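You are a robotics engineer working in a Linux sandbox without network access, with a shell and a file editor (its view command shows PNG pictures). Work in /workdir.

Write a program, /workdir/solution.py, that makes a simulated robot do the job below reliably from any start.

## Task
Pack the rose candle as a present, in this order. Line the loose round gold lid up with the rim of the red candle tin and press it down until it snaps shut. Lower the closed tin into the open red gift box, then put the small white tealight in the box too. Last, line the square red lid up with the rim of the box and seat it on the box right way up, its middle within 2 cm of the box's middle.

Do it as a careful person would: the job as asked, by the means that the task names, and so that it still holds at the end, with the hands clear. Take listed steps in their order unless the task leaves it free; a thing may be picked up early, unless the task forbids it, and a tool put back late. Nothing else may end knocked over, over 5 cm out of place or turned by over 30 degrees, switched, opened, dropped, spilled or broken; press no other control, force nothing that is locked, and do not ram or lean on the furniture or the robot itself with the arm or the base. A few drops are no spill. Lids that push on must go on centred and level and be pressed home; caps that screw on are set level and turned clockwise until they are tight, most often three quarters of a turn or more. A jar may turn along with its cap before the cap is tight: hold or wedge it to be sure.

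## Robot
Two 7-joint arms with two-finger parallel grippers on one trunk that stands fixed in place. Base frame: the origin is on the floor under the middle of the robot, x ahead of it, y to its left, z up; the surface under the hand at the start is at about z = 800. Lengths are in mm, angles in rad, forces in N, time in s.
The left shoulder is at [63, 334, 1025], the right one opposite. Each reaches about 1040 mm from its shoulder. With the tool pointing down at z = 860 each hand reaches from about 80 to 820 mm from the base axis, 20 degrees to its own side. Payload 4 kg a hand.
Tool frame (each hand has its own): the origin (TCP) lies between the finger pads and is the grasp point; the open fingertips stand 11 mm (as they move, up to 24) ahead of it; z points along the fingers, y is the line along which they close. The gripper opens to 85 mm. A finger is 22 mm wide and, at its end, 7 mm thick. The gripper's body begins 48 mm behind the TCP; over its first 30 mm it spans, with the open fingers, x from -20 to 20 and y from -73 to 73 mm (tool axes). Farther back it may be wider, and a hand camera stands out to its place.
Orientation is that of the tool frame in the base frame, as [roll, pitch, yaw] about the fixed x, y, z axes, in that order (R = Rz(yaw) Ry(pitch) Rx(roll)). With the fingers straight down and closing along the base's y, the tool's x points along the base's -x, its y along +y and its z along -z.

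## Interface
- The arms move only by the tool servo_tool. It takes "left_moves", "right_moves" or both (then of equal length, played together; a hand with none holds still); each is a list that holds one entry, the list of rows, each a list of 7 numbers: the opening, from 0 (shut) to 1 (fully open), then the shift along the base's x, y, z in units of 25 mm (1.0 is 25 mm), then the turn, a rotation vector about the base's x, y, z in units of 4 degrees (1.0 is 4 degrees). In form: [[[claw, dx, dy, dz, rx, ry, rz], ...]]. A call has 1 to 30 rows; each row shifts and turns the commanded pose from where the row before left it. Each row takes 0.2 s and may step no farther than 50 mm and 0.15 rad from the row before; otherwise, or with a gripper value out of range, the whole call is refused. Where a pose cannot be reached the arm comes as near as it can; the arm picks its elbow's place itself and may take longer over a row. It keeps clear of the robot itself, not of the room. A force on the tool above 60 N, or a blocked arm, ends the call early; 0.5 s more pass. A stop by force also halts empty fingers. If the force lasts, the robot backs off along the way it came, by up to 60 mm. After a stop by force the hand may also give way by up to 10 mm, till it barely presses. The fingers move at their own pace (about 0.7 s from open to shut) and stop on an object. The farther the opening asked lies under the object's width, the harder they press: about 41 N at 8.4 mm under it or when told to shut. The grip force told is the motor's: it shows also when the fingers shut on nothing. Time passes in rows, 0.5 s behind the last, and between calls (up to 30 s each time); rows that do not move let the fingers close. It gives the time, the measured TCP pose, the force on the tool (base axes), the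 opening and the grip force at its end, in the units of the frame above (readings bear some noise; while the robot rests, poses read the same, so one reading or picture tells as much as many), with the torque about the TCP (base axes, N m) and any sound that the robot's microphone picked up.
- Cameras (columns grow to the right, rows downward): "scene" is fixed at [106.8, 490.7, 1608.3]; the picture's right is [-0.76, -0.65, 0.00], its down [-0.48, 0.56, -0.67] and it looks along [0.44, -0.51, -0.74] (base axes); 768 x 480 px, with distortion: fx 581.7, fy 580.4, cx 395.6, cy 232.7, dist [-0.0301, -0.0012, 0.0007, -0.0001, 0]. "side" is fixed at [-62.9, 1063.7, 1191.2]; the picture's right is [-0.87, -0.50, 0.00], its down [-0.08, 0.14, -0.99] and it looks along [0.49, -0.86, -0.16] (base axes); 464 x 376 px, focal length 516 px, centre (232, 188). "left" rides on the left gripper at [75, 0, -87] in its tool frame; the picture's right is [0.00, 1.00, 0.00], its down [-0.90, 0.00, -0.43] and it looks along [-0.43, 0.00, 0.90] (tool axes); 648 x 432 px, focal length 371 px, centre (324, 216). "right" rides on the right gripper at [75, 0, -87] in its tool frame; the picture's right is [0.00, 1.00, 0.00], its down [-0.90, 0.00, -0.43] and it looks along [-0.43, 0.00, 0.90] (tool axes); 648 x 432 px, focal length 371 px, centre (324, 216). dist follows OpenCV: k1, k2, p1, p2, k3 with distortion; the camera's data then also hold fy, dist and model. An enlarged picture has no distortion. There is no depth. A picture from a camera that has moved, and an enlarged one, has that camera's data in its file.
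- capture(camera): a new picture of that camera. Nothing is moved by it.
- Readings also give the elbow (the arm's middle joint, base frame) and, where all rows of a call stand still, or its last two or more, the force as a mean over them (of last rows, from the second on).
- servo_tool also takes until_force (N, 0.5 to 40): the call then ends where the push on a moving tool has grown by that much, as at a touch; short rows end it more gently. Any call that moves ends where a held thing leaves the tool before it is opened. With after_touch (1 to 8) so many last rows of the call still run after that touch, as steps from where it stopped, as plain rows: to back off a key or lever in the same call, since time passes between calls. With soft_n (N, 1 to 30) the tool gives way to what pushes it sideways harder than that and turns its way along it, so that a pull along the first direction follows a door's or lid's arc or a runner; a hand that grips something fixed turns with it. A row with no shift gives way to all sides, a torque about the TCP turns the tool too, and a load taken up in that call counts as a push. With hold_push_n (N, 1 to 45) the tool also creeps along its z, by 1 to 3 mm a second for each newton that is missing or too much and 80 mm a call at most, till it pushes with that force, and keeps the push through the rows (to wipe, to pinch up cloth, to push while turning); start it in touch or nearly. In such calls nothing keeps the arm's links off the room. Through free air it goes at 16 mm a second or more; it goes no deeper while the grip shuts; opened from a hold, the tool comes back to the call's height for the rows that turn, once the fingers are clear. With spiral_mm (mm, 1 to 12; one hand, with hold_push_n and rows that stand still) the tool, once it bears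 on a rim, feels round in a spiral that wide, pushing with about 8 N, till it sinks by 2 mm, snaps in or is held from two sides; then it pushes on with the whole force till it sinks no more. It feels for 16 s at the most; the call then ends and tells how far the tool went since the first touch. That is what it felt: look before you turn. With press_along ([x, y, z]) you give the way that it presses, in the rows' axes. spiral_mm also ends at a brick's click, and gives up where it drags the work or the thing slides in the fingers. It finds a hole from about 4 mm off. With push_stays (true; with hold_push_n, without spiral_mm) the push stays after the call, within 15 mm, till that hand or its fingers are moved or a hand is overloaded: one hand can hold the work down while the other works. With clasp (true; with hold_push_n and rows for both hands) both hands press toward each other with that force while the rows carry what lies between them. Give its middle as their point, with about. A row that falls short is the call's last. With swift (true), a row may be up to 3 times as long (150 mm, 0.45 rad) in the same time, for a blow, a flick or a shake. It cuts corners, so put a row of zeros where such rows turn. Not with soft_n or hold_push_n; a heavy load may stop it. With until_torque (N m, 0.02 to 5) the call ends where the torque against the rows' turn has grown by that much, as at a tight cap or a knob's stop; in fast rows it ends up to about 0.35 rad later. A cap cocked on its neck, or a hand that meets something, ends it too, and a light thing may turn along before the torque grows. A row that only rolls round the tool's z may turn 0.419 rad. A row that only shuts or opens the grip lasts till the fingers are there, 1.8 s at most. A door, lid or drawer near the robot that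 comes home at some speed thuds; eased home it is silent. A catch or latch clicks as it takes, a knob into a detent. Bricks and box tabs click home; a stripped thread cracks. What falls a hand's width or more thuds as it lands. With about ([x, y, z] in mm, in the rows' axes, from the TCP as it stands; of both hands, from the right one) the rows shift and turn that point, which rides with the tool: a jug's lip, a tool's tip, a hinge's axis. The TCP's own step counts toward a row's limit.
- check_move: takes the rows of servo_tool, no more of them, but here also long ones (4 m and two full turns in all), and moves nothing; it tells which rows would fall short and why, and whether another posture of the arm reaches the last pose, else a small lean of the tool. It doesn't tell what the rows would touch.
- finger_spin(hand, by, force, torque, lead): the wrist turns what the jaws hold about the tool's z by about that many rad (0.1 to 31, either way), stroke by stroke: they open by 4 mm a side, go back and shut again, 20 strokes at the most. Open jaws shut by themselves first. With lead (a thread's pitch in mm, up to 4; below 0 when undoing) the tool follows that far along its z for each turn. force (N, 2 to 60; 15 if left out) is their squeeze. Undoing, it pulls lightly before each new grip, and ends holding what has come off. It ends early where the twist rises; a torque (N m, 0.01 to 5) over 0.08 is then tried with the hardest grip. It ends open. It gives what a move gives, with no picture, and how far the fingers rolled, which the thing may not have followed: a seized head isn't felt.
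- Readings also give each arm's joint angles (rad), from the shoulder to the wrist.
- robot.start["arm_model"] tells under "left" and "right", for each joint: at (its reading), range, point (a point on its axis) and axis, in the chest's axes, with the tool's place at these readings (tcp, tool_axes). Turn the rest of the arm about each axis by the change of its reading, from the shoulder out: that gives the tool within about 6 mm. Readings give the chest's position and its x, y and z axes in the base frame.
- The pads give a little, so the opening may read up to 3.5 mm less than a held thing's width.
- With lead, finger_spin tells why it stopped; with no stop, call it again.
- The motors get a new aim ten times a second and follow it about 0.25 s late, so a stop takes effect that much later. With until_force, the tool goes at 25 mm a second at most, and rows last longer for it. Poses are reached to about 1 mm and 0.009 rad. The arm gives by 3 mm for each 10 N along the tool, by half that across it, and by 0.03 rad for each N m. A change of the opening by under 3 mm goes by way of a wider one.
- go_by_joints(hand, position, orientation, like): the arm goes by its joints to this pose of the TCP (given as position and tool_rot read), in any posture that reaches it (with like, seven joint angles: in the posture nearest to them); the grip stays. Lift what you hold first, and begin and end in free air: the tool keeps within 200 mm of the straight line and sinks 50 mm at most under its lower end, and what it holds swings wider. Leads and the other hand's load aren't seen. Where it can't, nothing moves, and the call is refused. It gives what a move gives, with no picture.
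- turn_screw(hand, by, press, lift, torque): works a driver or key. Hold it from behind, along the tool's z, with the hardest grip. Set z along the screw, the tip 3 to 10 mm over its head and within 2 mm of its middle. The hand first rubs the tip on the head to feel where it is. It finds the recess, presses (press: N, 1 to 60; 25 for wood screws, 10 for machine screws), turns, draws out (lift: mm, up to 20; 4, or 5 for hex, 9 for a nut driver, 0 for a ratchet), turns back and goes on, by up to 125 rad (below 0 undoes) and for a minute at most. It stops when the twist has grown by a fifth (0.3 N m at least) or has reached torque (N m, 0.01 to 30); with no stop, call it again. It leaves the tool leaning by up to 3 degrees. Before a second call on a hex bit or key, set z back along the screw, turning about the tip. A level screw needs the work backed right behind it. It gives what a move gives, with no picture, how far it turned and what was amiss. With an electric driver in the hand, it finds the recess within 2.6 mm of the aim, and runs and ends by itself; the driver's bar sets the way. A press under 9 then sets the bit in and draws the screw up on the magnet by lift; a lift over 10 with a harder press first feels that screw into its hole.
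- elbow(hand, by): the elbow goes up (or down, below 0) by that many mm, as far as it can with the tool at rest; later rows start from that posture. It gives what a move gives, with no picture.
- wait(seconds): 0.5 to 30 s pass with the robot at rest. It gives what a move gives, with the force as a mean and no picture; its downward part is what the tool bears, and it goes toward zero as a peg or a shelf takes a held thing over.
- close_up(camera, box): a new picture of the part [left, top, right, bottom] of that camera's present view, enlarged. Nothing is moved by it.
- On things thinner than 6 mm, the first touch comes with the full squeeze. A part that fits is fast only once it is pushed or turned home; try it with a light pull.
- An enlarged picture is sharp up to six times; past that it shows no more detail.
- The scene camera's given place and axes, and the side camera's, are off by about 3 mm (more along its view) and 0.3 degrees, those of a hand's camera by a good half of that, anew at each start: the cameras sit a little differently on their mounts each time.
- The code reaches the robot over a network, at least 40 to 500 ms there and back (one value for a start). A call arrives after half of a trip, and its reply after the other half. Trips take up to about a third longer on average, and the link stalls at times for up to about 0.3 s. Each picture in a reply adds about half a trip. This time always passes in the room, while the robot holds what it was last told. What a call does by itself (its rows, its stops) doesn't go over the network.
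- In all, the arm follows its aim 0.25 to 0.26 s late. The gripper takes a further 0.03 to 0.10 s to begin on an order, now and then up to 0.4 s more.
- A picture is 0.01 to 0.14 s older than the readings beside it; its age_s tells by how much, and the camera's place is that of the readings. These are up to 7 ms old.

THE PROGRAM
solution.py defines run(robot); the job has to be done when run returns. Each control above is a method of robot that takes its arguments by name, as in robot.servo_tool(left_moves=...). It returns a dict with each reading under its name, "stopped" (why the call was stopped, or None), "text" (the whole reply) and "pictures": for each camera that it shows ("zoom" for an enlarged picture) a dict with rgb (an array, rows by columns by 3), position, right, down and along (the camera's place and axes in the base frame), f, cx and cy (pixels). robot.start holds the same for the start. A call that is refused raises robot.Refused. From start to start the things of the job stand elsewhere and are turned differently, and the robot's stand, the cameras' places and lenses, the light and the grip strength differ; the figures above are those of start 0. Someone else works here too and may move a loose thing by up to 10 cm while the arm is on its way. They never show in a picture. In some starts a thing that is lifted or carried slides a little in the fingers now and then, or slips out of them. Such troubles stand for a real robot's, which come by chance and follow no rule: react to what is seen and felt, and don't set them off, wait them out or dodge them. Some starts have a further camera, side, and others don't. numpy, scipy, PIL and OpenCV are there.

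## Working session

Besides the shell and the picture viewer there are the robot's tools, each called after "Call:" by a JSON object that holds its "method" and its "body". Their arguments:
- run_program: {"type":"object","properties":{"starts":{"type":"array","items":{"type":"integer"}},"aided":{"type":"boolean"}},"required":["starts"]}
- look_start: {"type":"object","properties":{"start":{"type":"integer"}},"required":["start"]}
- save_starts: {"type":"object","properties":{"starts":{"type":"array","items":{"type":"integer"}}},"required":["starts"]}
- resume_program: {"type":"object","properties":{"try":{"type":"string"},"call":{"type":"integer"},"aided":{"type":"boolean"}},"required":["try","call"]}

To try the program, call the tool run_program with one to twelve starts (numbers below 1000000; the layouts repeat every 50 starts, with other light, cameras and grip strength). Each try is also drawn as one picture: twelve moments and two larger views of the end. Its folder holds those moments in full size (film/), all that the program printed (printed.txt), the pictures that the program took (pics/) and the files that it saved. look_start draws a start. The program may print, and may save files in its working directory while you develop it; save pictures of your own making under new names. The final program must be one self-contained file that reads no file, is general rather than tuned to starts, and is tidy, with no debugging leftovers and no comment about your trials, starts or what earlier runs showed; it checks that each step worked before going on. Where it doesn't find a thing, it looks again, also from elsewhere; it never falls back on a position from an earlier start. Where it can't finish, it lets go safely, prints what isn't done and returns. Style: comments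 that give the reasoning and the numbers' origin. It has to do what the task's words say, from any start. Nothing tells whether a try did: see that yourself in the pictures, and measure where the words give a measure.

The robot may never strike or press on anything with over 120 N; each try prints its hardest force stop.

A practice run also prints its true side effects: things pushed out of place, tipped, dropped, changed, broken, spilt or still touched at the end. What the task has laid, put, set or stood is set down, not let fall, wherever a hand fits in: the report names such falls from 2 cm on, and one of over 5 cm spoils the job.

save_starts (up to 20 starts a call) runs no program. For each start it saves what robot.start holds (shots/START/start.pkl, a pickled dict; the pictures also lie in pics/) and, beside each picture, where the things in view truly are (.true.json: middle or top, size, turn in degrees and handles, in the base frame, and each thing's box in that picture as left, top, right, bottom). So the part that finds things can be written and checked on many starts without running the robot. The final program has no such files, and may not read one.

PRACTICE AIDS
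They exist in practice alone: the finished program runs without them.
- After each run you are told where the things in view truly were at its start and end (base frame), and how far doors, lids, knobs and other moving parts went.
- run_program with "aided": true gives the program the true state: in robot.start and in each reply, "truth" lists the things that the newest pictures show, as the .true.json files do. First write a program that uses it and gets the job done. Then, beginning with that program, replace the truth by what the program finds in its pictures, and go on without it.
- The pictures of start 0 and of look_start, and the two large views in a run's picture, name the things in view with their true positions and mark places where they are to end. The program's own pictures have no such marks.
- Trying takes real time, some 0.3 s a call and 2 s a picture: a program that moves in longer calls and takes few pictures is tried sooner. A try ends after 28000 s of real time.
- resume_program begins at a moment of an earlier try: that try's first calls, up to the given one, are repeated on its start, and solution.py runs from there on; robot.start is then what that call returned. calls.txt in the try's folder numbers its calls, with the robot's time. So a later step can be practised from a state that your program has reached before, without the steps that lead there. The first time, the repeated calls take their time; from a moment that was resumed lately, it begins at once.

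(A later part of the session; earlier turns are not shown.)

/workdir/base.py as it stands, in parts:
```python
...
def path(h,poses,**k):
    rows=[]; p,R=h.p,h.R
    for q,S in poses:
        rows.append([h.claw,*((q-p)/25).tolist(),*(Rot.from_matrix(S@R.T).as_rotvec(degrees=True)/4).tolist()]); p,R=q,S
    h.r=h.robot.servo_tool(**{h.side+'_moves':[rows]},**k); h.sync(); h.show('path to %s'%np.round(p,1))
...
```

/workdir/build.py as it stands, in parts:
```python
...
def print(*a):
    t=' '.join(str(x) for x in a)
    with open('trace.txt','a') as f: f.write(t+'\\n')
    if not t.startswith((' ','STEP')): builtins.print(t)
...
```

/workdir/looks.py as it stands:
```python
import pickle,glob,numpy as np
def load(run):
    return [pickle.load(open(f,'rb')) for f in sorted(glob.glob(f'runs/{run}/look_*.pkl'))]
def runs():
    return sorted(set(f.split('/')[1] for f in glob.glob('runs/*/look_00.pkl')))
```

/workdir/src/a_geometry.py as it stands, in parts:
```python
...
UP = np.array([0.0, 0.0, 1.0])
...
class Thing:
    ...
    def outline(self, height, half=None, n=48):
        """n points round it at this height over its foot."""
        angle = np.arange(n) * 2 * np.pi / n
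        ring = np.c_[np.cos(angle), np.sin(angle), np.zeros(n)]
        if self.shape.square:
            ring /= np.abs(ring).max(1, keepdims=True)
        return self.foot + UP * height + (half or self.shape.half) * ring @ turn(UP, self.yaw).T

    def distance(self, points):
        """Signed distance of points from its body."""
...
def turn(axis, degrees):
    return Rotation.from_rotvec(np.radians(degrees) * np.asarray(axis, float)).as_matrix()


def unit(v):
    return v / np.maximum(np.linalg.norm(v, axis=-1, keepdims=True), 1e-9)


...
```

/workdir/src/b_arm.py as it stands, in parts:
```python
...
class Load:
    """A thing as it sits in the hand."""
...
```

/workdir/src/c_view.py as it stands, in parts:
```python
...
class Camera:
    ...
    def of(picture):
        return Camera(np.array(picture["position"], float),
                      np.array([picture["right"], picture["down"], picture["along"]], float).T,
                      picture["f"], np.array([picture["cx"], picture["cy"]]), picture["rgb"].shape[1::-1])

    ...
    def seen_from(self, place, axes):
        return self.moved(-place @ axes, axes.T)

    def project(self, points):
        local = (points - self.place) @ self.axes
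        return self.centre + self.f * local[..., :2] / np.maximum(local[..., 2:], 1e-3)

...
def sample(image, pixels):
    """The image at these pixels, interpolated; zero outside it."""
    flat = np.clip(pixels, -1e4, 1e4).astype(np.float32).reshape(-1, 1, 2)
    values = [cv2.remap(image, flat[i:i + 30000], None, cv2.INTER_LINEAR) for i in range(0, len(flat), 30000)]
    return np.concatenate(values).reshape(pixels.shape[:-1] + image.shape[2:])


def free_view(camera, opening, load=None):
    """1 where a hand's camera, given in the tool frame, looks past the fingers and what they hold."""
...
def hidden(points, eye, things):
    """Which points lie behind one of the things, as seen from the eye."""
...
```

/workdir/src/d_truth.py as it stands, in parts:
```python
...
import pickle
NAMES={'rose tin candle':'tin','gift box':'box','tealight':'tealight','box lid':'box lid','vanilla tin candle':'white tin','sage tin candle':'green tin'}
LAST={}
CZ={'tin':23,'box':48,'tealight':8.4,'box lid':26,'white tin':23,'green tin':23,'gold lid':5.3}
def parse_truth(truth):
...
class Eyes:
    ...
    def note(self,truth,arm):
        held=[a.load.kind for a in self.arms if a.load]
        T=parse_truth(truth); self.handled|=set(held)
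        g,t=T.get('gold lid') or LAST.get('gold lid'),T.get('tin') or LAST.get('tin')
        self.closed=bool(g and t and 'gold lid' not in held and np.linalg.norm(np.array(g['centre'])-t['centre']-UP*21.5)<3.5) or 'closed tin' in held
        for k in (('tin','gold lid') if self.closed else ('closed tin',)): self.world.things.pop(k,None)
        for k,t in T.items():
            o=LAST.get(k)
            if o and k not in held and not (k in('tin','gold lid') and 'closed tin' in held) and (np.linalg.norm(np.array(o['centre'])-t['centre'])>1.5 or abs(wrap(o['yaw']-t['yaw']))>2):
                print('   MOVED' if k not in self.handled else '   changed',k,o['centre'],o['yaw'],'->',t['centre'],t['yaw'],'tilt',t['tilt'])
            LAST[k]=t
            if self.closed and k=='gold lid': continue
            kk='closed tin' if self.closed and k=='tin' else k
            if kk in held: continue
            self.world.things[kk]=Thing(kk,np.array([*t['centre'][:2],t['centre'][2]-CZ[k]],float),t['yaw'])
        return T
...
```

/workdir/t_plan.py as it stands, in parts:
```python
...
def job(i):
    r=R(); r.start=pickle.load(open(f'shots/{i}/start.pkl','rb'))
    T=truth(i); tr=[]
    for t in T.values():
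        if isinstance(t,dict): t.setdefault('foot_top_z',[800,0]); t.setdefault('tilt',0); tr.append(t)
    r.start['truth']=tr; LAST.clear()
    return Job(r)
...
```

View /tmp/m.png

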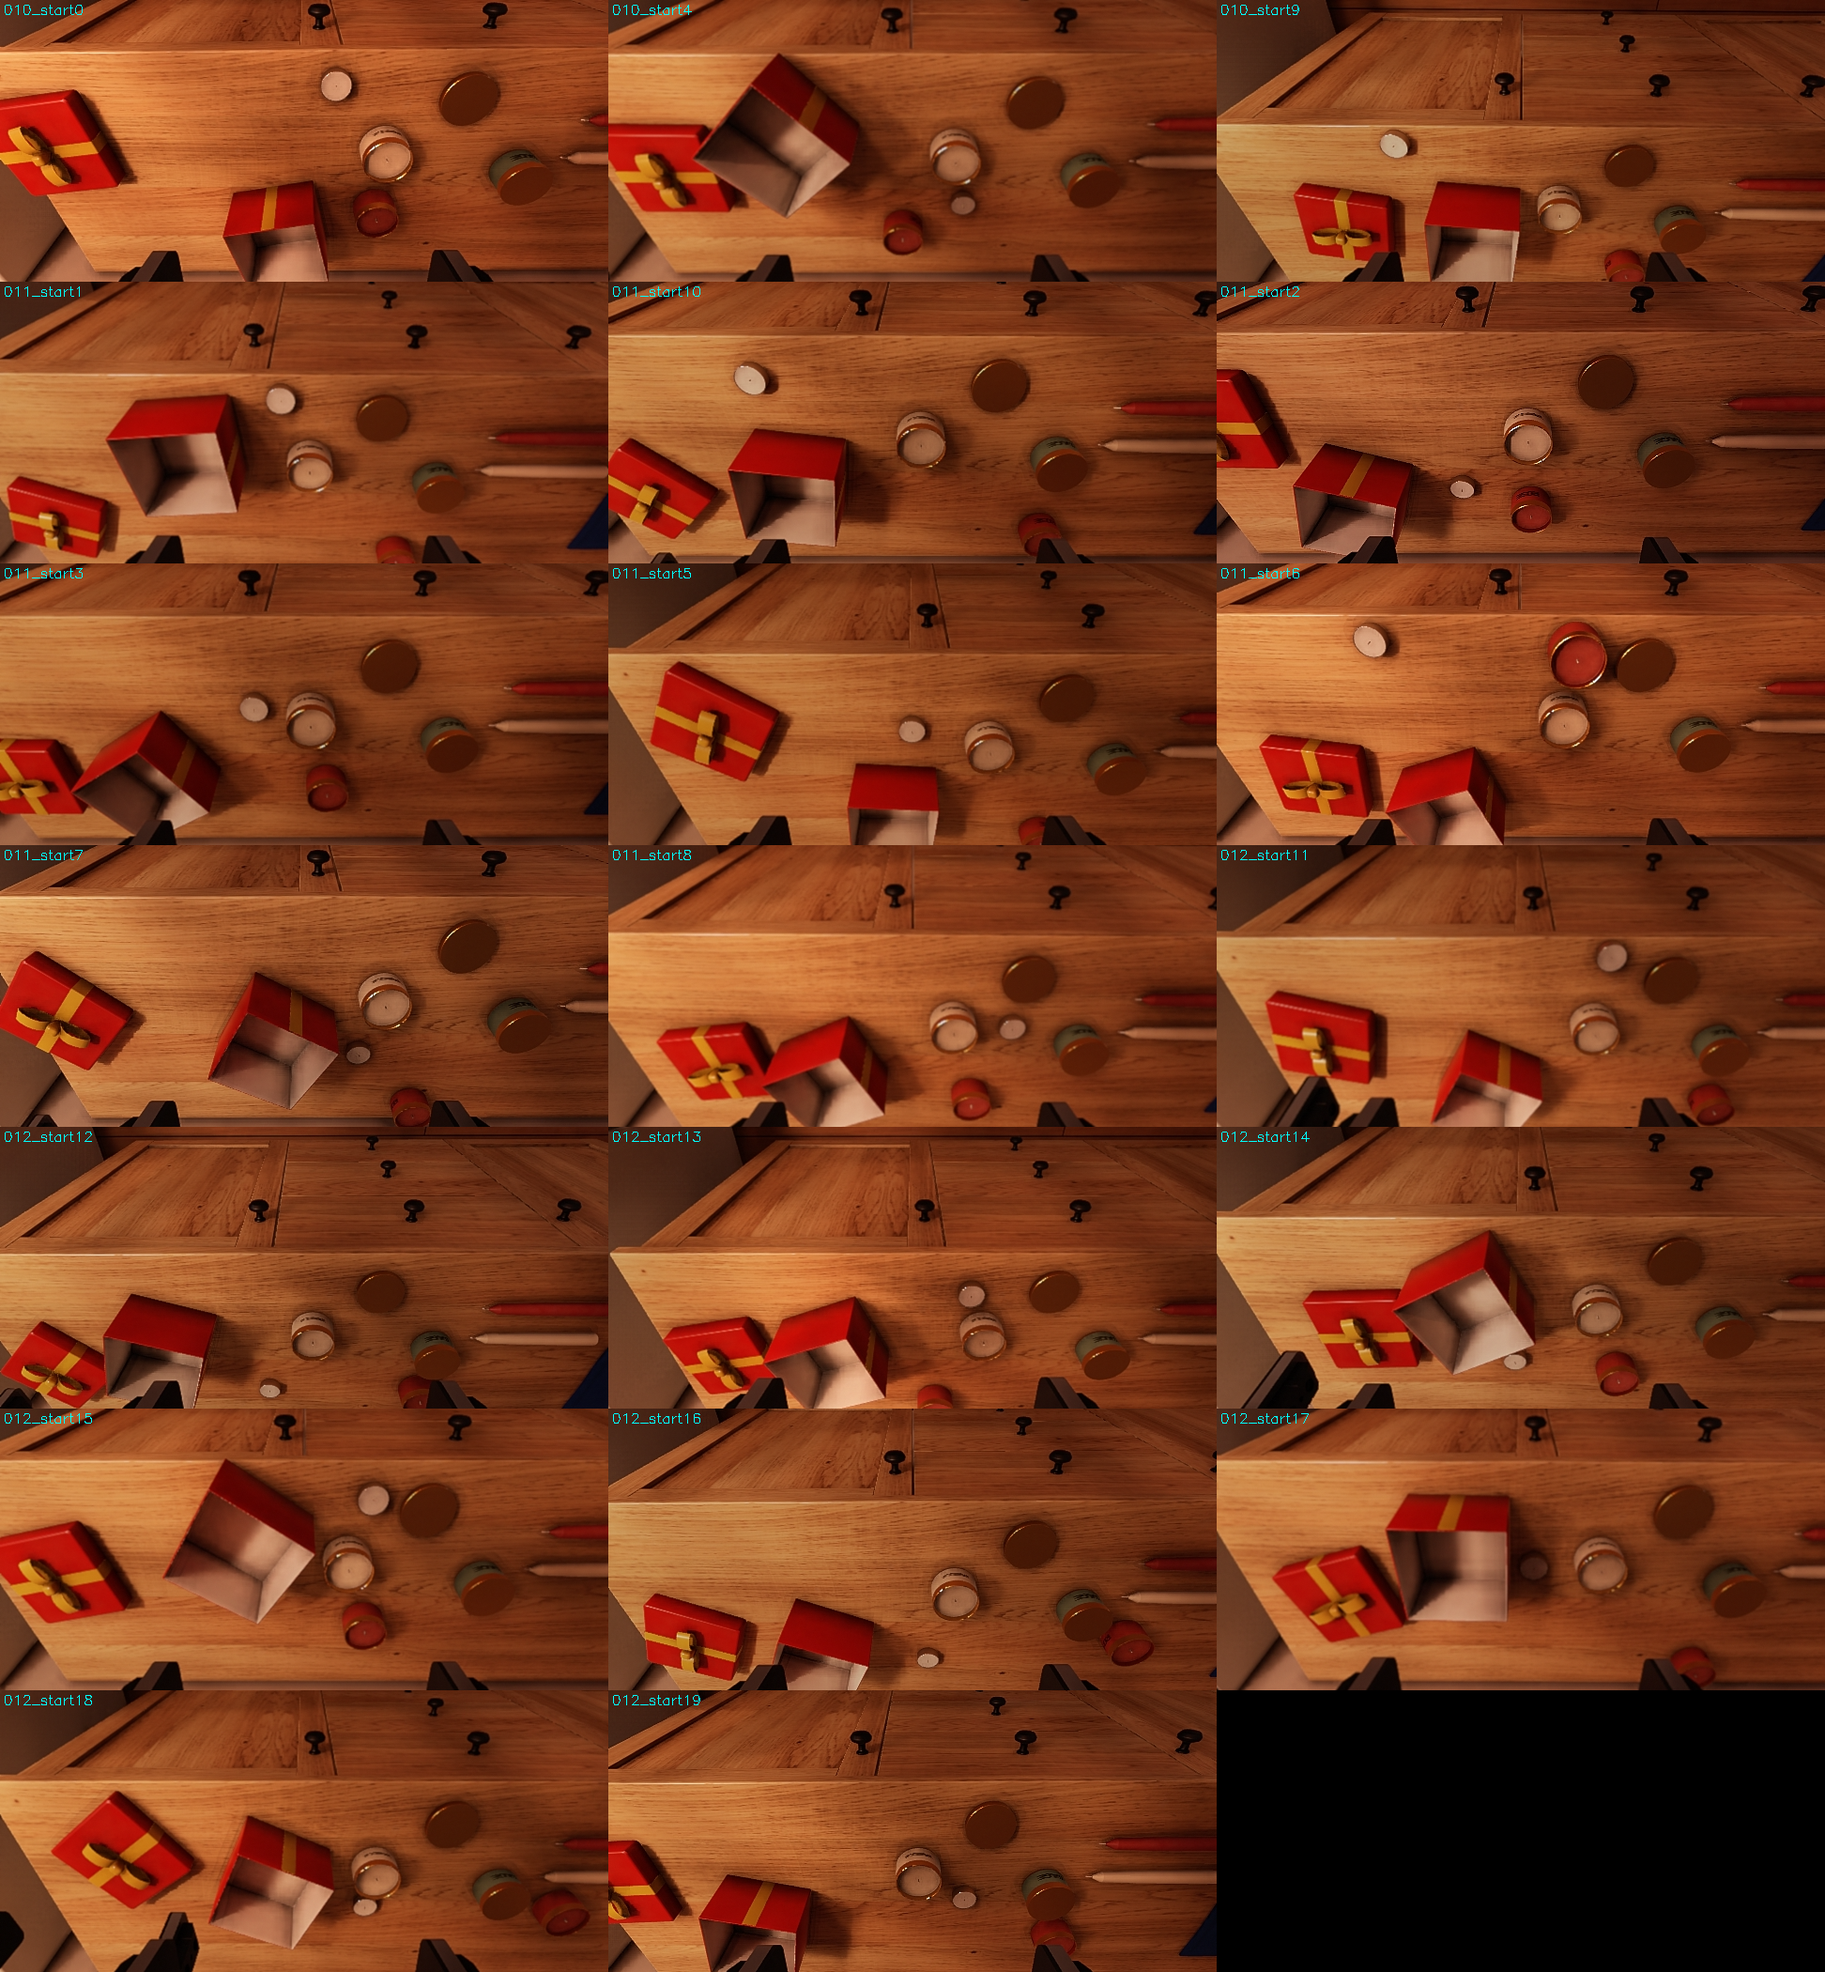

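```bash
cd /workdir; cat > pdata.py <<'E'
import sys; sys.path.insert(0,'src')
from c_view import *
import looks
from d_truth import parse_truth, CZ, LAST
def things_of(l):
    """true things (incl. held), kind->(Thing, tilt)"""
    out={}
    N={'rose tin candle':'tin','gift box':'box','tealight':'tealight','box lid':'box lid','vanilla tin candle':'white tin','sage tin candle':'green tin'}
    for t in l['truth']:
        k=N.get(t['name'])
        if t['name']=='tin lid':
            c=t['centre']
            k=None if (c[2]==844 and (c[0]-550)%50==0 and (c[1]-330)%50==0 and t['yaw']==-90) else 'gold lid'
        if k:
            z=sum(t['foot_top_z'])/2-{'tin':23,'box':48.5,'tealight':8.5,'box lid':26,'white tin':23,'green tin':23,'gold lid':5.5}[k]
            out[k]=(Thing(k,np.array([*t['centre'][:2],z],float),t['yaw']),t['tilt'])
    if 'tin' in out and 'gold lid' in out and np.linalg.norm(out['gold lid'][0].foot-out['tin'][0].foot-UP*38)<4:
        t=out.pop('tin'); out.pop('gold lid'); out['closed tin']=(replace(t[0],kind='closed tin'),t[1])
    return out
def all_looks(runs=None):
    for r in runs or looks.runs():
        for i,l in enumerate(looks.load(r)): yield r,i,l
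E
cat > colstat2.py <<'E'
from pdata import *
P={}
rng=np.random.default_rng(0)
for r,i,l in all_looks():
    cam=Camera.of(l['picture']); T={k:v[0] for k,v in things_of(l).items()}
    load=Load(**l['load']) if l['load'] else None
    if l['why']!='scan' and np.linalg.norm(l['frame'][0][2])>1050: continue
    free=free_view(cam.seen_from(*l['frame']),l['opening'],load)
    im=cv2.GaussianBlur(l['picture']['rgb'].astype(np.float32),(0,0),1.2)
    def add(name,pts,skip=None):
        px=cam.project(pts); ok=(sample(free,px)>.99)&~hidden(pts,cam.place,[t for k,t in T.items() if k!=skip])
        if ok.any(): P.setdefault(name,[]).append((r,i,l['side'],l['why'],sample(im,px[ok])))
    for k,t in T.items():
        if load and k==load.kind: continue
        s=t.shape
        top=np.vstack([t.outline(s.height,s.half*f,16) for f in(.3,.55,.8)])
        if k=='box lid': top=top[np.abs((top-t.foot)@turn(UP,t.yaw))[:,:2].min(1)>22]
        add({'tin':'rose top','closed tin':'gold','gold lid':'gold','tealight':'tea top','box':'box in','box lid':'red','white tin':'van top','green tin':'gold'}[k],top,k)
        if k in('tin','closed tin','green tin','white tin','tealight','box'):
            h=.35*s.height; ring=t.outline(h,s.half,24); n=unit((ring-t.foot)*(1,1,0)); f=(n*unit(cam.place-ring)).sum(1)>(.25 if k!='box' else .5)
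            if f.any() and t.foot[2]<801: add({'tin':'rose side','closed tin':'rose side','green tin':'green','white tin':'van side','tealight':'tea side','box':'red'}[k],ring[f],k)
    x0=T['white tin'].foot[0] if 'white tin' in T else None
    if x0:
        y0=T['white tin'].foot[1]
        pts=np.c_[rng.uniform(x0-120,x0+270,600),rng.uniform(y0-400,y0+230,600),np.full(600,800.)]
        pts=pts[np.min([t.distance(pts+UP*3) for t in T.values()],0)>8]
        add('wood',pts)
import pickle; pickle.dump(P,open('/tmp/P.pkl','wb'))
E
python3 colstat2.py; cat > colplot.py <<'E'
import pickle,numpy as np,cv2
P=pickle.load(open('/tmp/P.pkl','rb'))
C={'wood':(90,90,90),'gold':(0,200,255),'red':(0,0,255),'rose top':(255,0,255),'rose side':(200,0,140),'green':(0,200,0),'tea top':(255,255,255),'tea side':(255,160,100),'box in':(255,255,0),'van top':(170,170,255),'van side':(120,200,200)}
def feat(v,o):
    L=np.log(v+o); return np.c_[L[:,0]-L[:,1],L[:,1]-L[:,2],L[:,0]]
panels=[]
for o in (3,10):
  ref={}
  for r,i,s,w,v in P['wood']:
    if w=='scan': ref.setdefault((r,s),[]).append(feat(v,o))
  ref={k:np.median(np.vstack(v),0) for k,v in ref.items()}
  print(o,np.round(np.percentile(list(ref.values()),[0,50,100],axis=0),2))
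  for ax in (0,1):
    im=np.zeros((600,800,3),np.uint8)
    pts=[]
    for k in C:
        for r,i,s,w,v in P[k]:
            f=feat(v,o)-ref[r,s]*(1,1,0)
            if k=='wood': f=f[::8]
            for q in f[::2]: pts.append((q,C[k]))
    np.random.shuffle(pts)
    for q,c in pts:
        x,y=((q[0]+.8)*280,300-q[1]*250) if ax==0 else ((q[2]-2.6)*260,300-(q[1]-.4*q[0])*450)
        if 0<=x<800 and 0<=y<600: im[int(y),int(x)]=c
    panels.append(im)
for j,k in enumerate(C): cv2.putText(panels[0],k,(680,20+18*j),0,.5,C[k],1)
cv2.imwrite('/tmp/m.png',np.vstack([np.hstack(panels[:2]),np.hstack(panels[2:])]))
E
python3 colplot.py
```

```text
3 [[0.64 0.71 4.78]
 [0.7  0.77 5.02]
 [0.77 0.82 5.1 ]]Traceback (most recent call last):
  File "/workdir/colplot.py", line 18, in <module>
    f=feat(v,o)-ref[r,s]*(1,1,0)
                ~~~^^^^^
KeyError: ('011_start6', 'right')
```

View /tmp/m.png

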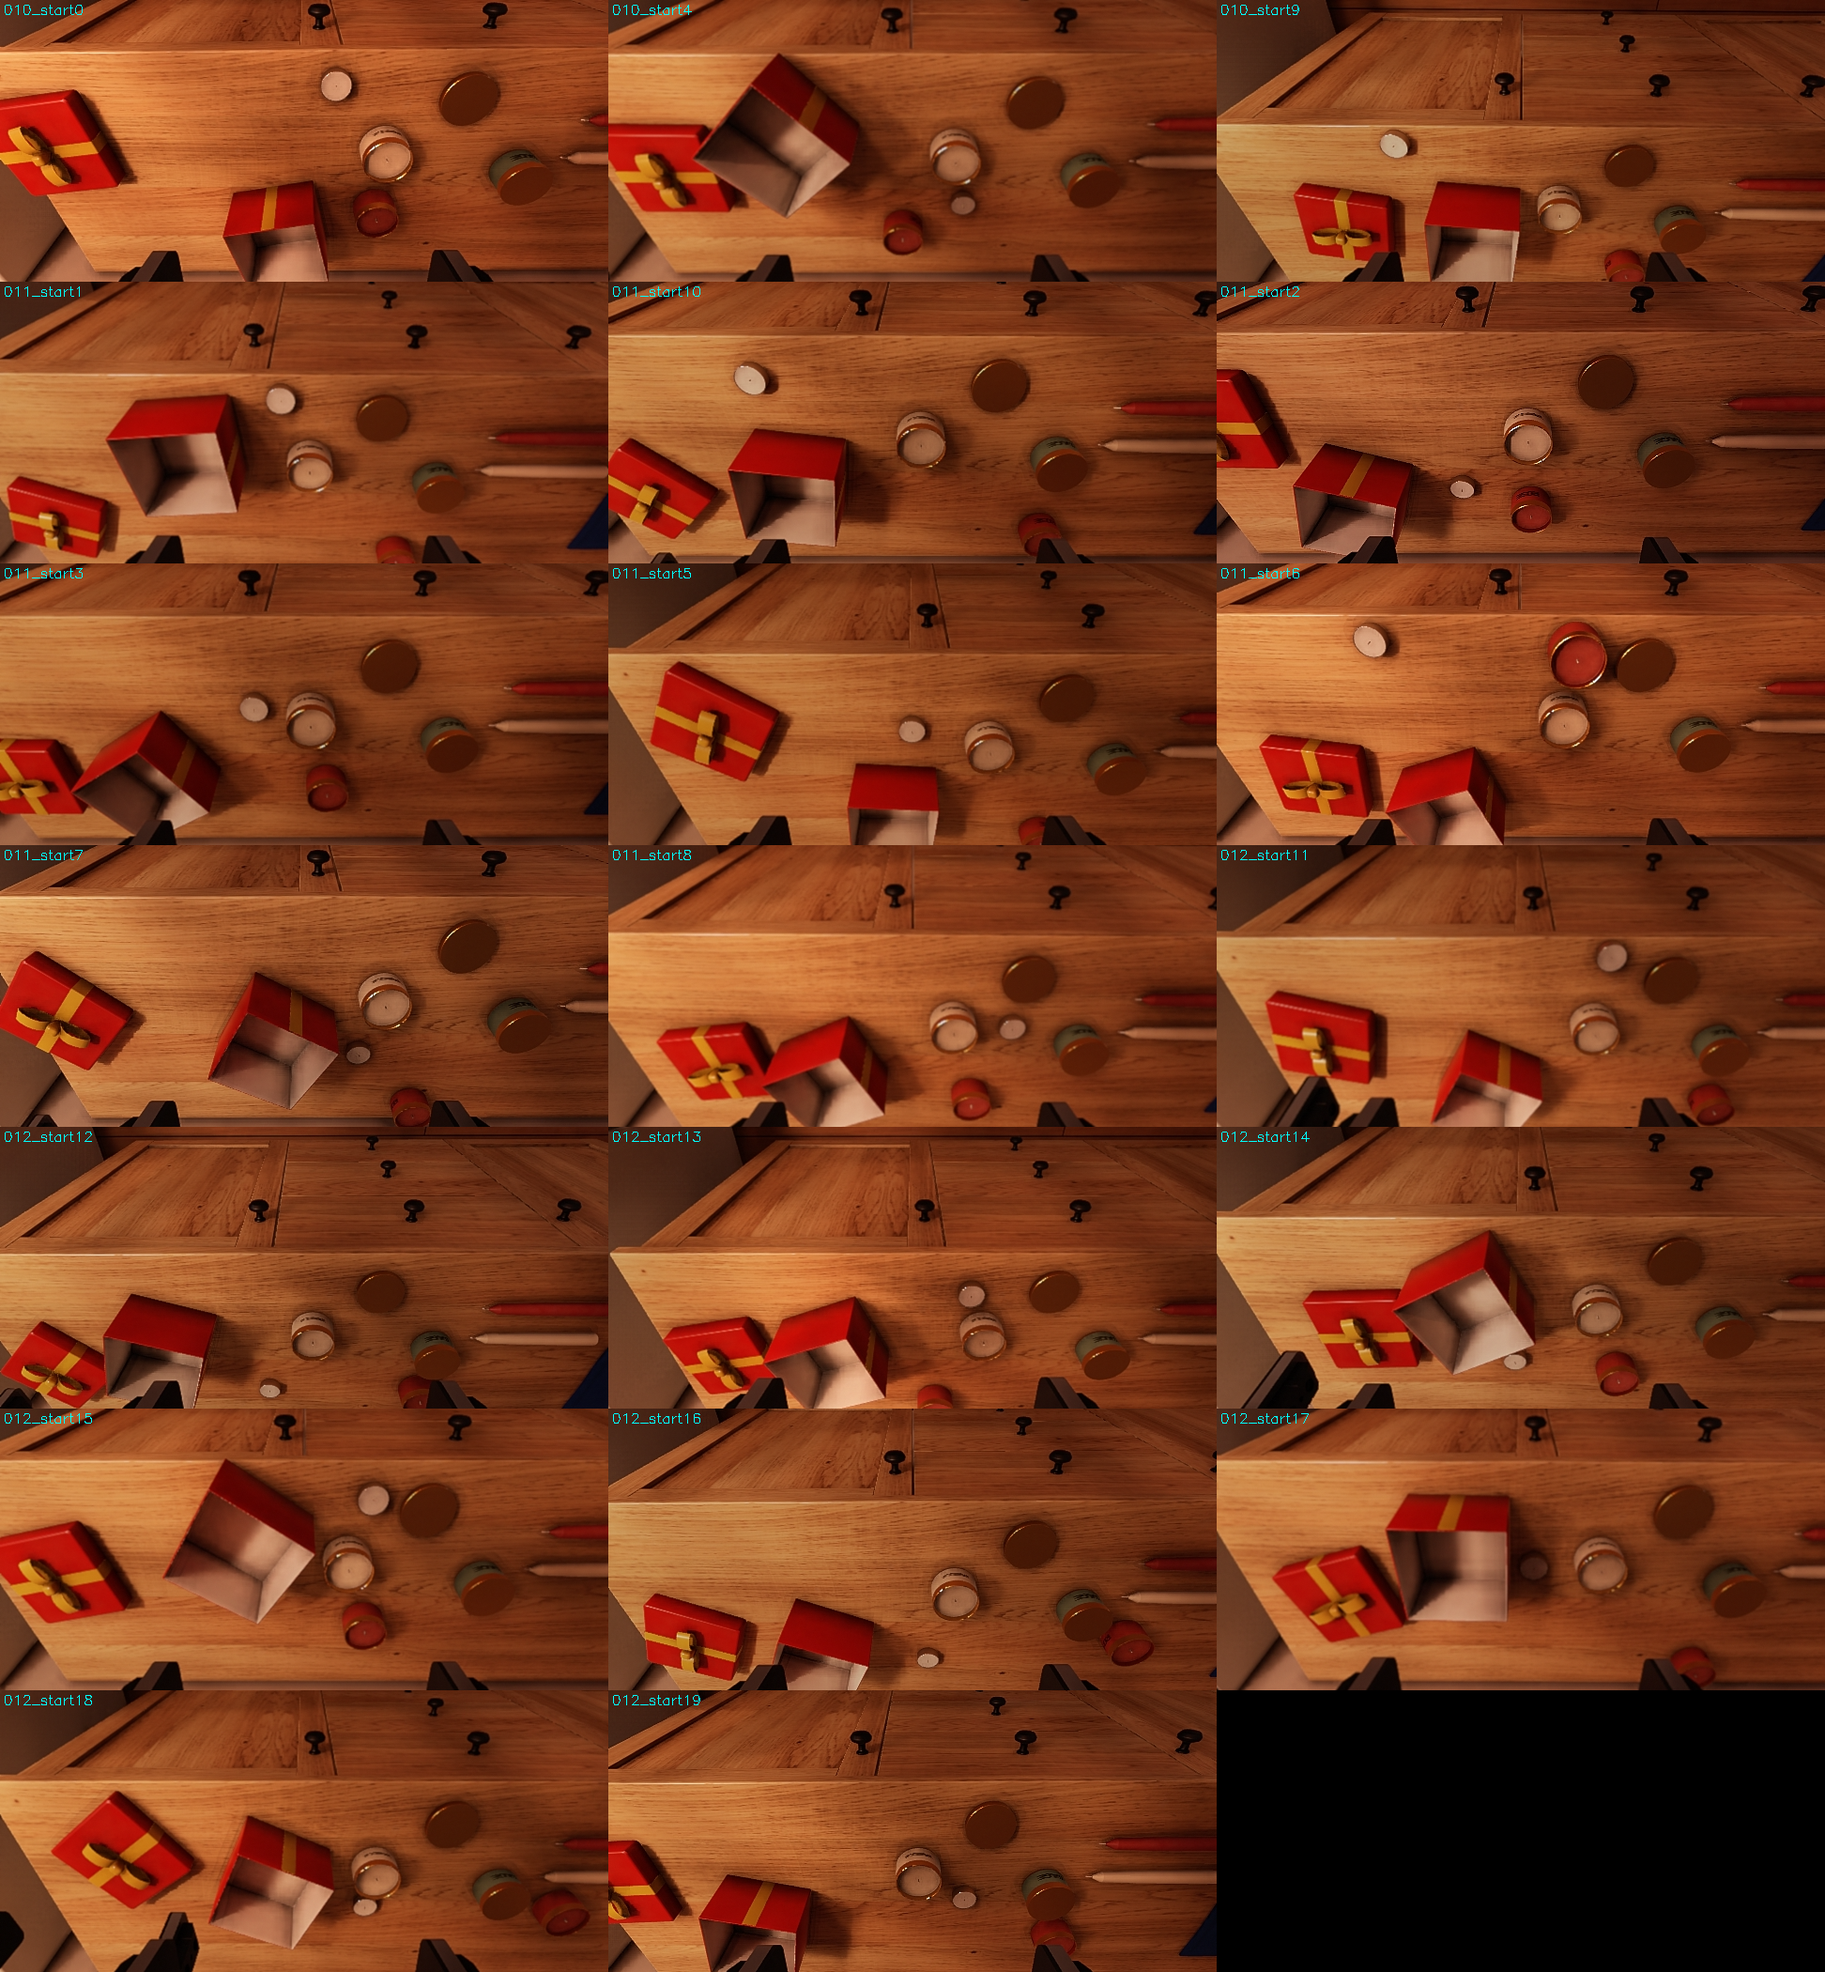

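```bash
cd /workdir; rm /tmp/m.png; sed -i 's/f=feat(v,o)-ref\[r,s\]\*(1,1,0)/f=feat(v,o)-ref.get((r,s),ref[r,"left"])*(1,1,0)/; s/for o in (3,10)/for o in (0.5,4)/' colplot.py; python3 colplot.py
```

```text
0.5 [[0.65 0.75 4.75]
 [0.72 0.81 5.  ]
 [0.79 0.89 5.08]]Traceback (most recent call last):
  File "/workdir/colplot.py", line 18, in <module>
    f=feat(v,o)-ref.get((r,s),ref[r,"left"])*(1,1,0)
                              ~~~^^^^^^^^^^
KeyError: ('012_start13', 'left')
```

View /tmp/m.png

```text
The path /tmp/m.png does not exist. Please provide a valid path.
```

```bash
cd /workdir; sed -i 's/ref.get((r,s),ref\[r,"left"\])/ref.get((r,s),np.median(list(ref.values()),0))/' colplot.py; python3 colplot.py
```

```text
0.5 [[0.65 0.75 4.75]
 [0.72 0.81 5.  ]
 [0.79 0.89 5.08]]
4 [[0.63 0.69 4.78]
 [0.7  0.75 5.02]
 [0.76 0.8  5.11]]
```

View /tmp/m.png

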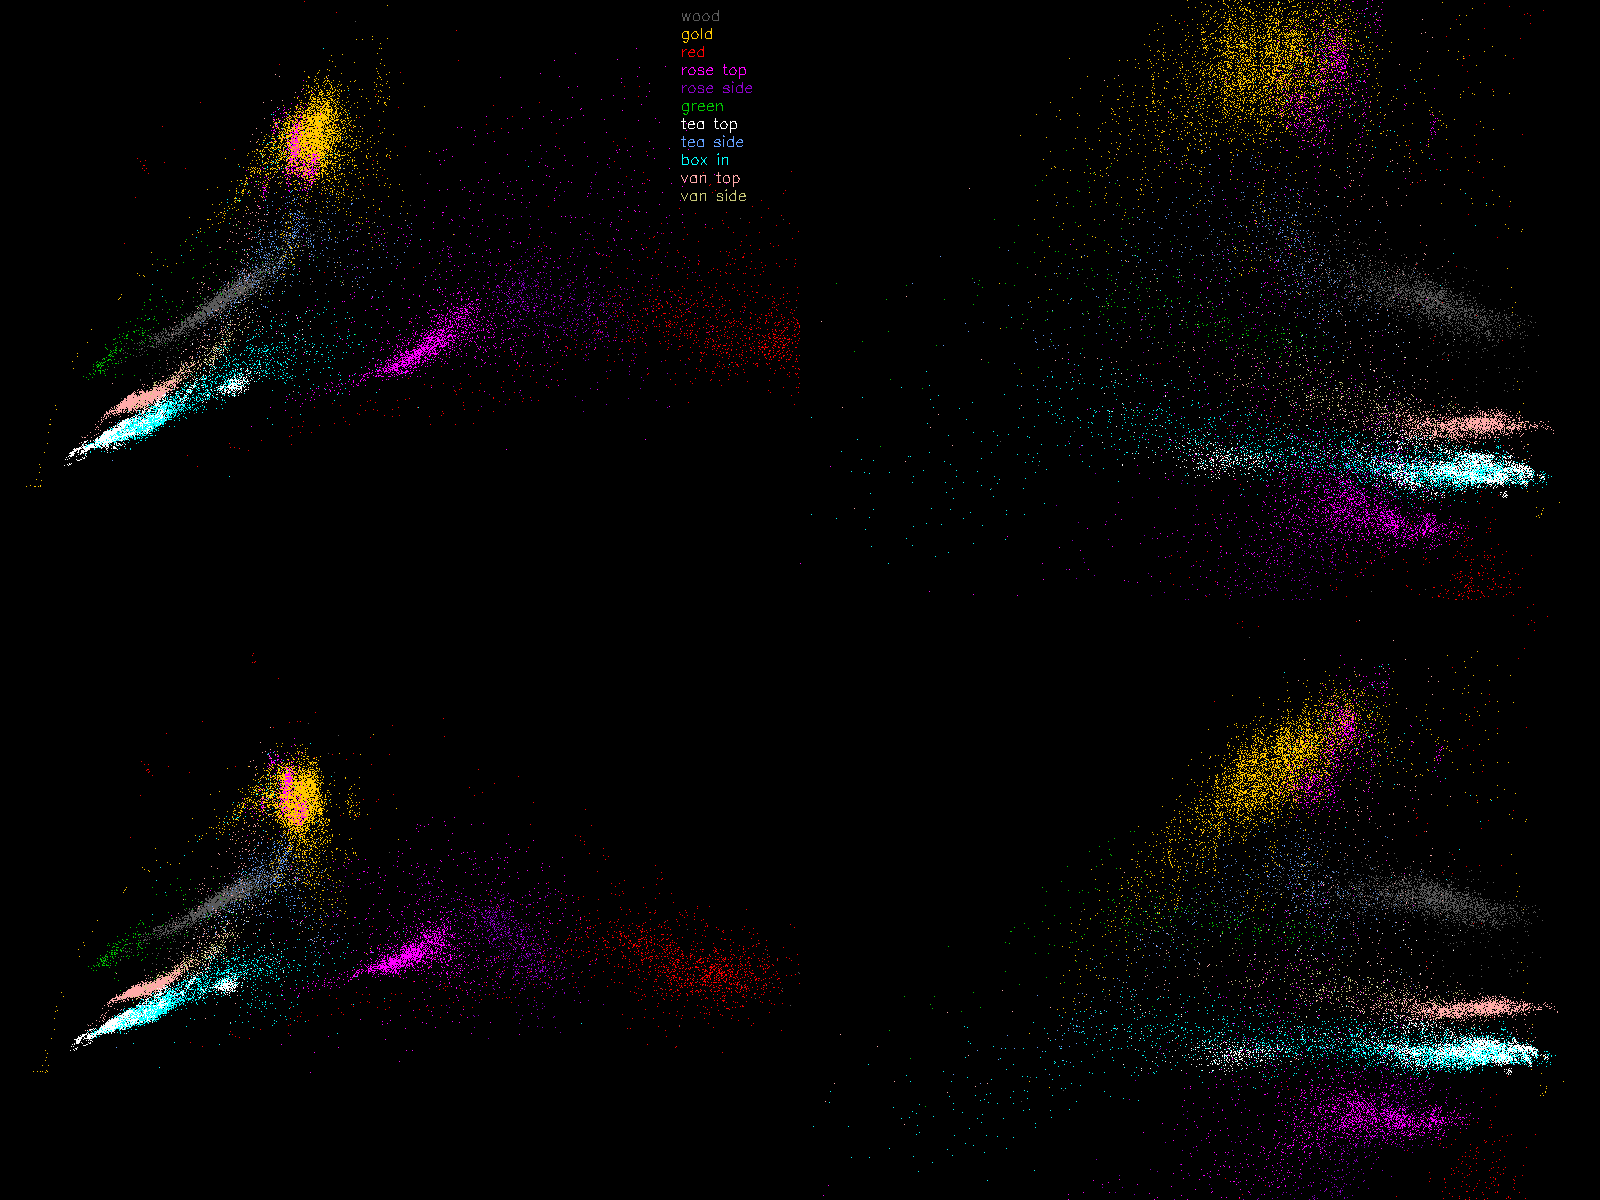

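```bash
cd /workdir; python3 -c "
import pickle,numpy as np,cv2
ims=[]
for s in range(20):
    d=pickle.load(open(f'shots/{s}/start.pkl','rb'))
    if s<8 or s==11: print(s,d['left_position'],d['left_tool_rot'],d['right_position'],d['left_joint angles'],d['right_joint angles'],d['left_opening'],round(d['pictures']['left']['f'],1),d['pictures']['left']['cx'])
    if s in(0,9,12): ims.append(np.hstack([d['pictures'][k]['rgb'][...,::-1] for k in('left','right')]))
M=cv2.resize(np.vstack(ims),None,fx=.55,fy=.55,interpolation=cv2.INTER_AREA)
z=cv2.resize((np.clip(ims[0][240:,:324]/255.*2.2,0,1)**.7*255).astype(np.uint8),(1203,713),interpolation=cv2.INTER_CUBIC)[:,400:]
cv2.imwrite('/tmp/m.png',np.hstack([M,z]))
print(d['arm_model']['left'])
"
```

```text
0 [328.5, 183.7, 1210.7] [-3.141, 0.0, 3.142] [445.1, -115.2, 1126.6] [0.693, -0.005, 0.197, 1.337, 0.002, 1.81, 2.646] [0.248, 0.335, -0.394, 1.222, 0.127, 1.609, 2.524] 85.3 371.1 324.0
1 [402.9, 221.7, 1160.5] [-3.141, 0.0, -3.141] [358.5, -114.1, 1143.5] [-0.215, 0.15, -0.625, 1.36, 0.089, 1.66, 2.745] [0.457, 0.138, -0.199, 1.4, 0.026, 1.607, 2.489] 85.0 371.1 324.0
2 [439.9, 133.5, 1088.0] [-3.142, 0.0, -3.141] [338.1, -165.2, 1212.9] [0.087, 0.326, -0.555, 1.381, 0.171, 1.482, 2.506] [0.482, 0.044, -0.052, 1.279, 0.002, 1.817, 2.606] 85.6 371.1 324.0
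3 [434.1, 151.6, 1144.2] [3.142, 0.0, -3.141] [427.0, -170.2, 1127.0] [0.044, 0.29, -0.576, 1.25, 0.157, 1.646, 2.553] [-0.035, 0.257, -0.602, 1.349, 0.143, 1.58, 2.592] 85.1 371.1 324.0
4 [329.9, 180.6, 1206.5] [-3.141, 0.0, -3.142] [435.4, -147.8, 1088.1] [0.693, -0.002, 0.192, 1.347, 0.0, 1.796, 2.641] [-0.04, 0.325, -0.696, 1.412, 0.206, 1.48, 2.492] 85.1 371.1 324.0
5 [421.7, 342.6, 1133.9] [3.142, 0.0, -3.141] [369.2, -72.7, 1176.8] [-0.895, 0.253, -1.119, 1.431, 0.227, 1.597, 2.936] [0.686, 0.22, -0.007, 1.187, 0.002, 1.733, 2.449] 85.4 371.1 324.0
6 [405.9, 216.1, 1142.3] [-3.141, 0.0, -3.142] [437.1, -141.7, 1143.5] [0.07, 0.133, -0.291, 1.414, 0.038, 1.6, 2.786] [0.105, 0.302, -0.524, 1.229, 0.15, 1.649, 2.543] 85.2 371.1 324.0
7 [477.1, 406.6, 1116.7] [-3.141, 0.002, -3.142] [446.6, -108.9, 1088.2] [0.316, 0.293, 0.714, 1.342, -0.19, 1.573, -2.766] [0.227, 0.354, -0.436, 1.325, 0.147, 1.494, 2.492] 85.1 371.1 324.0
11 [416.6, 349.4, 1151.5] [-3.141, 0.0, 3.141] [375.3, -26.2, 1122.9] [1.084, 0.323, 1.602, 1.442, -0.326, 1.702, -2.665] [0.74, 0.298, -0.033, 1.255, 0.01, 1.588, 2.368] 85.1 371.1 324.0
{'at': [-0.38554, 0.08744, 0.52709, 1.36153, -0.04433, 1.70431, -2.23664], 'range': [[-3.05433, 3.05433], [-2.19911, 2.19911], [-3.05433, 3.05433], [0.03491, 2.53073], [-3.05433, 3.05433], [-2.04204, 2.04204], [-3.05433, 3.05433]], 'point': [[60.0, 330.0, -128.4], [58.0, 335.0, 0.0], [72.6, 347.8, 209.6], [94.7, 350.8, 418.9], [227.3, 509.4, 446.3], [292.3, 591.8, 460.5], [292.4, 591.7, 293.0]], 'axis': [[0.0, 0.0, -1.0], [-0.376, 0.9266, 0.0], [0.0809, 0.0328, 0.9962], [-0.7893, 0.6124, 0.0439], [0.6122, 0.7794, 0.1332], [-0.7864, 0.6177, 0.0], [0.0, 0.0, -1.0]], 'slides': [False, False, False, False, False, False, False], 'tcp': [292.4, 591.7, 151.0], 'tool_axes':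 [[-1.0, -0.0001, 0.0], [-0.0001, 1.0, 0.0], [0.0, 0.0, -1.0]]}
```

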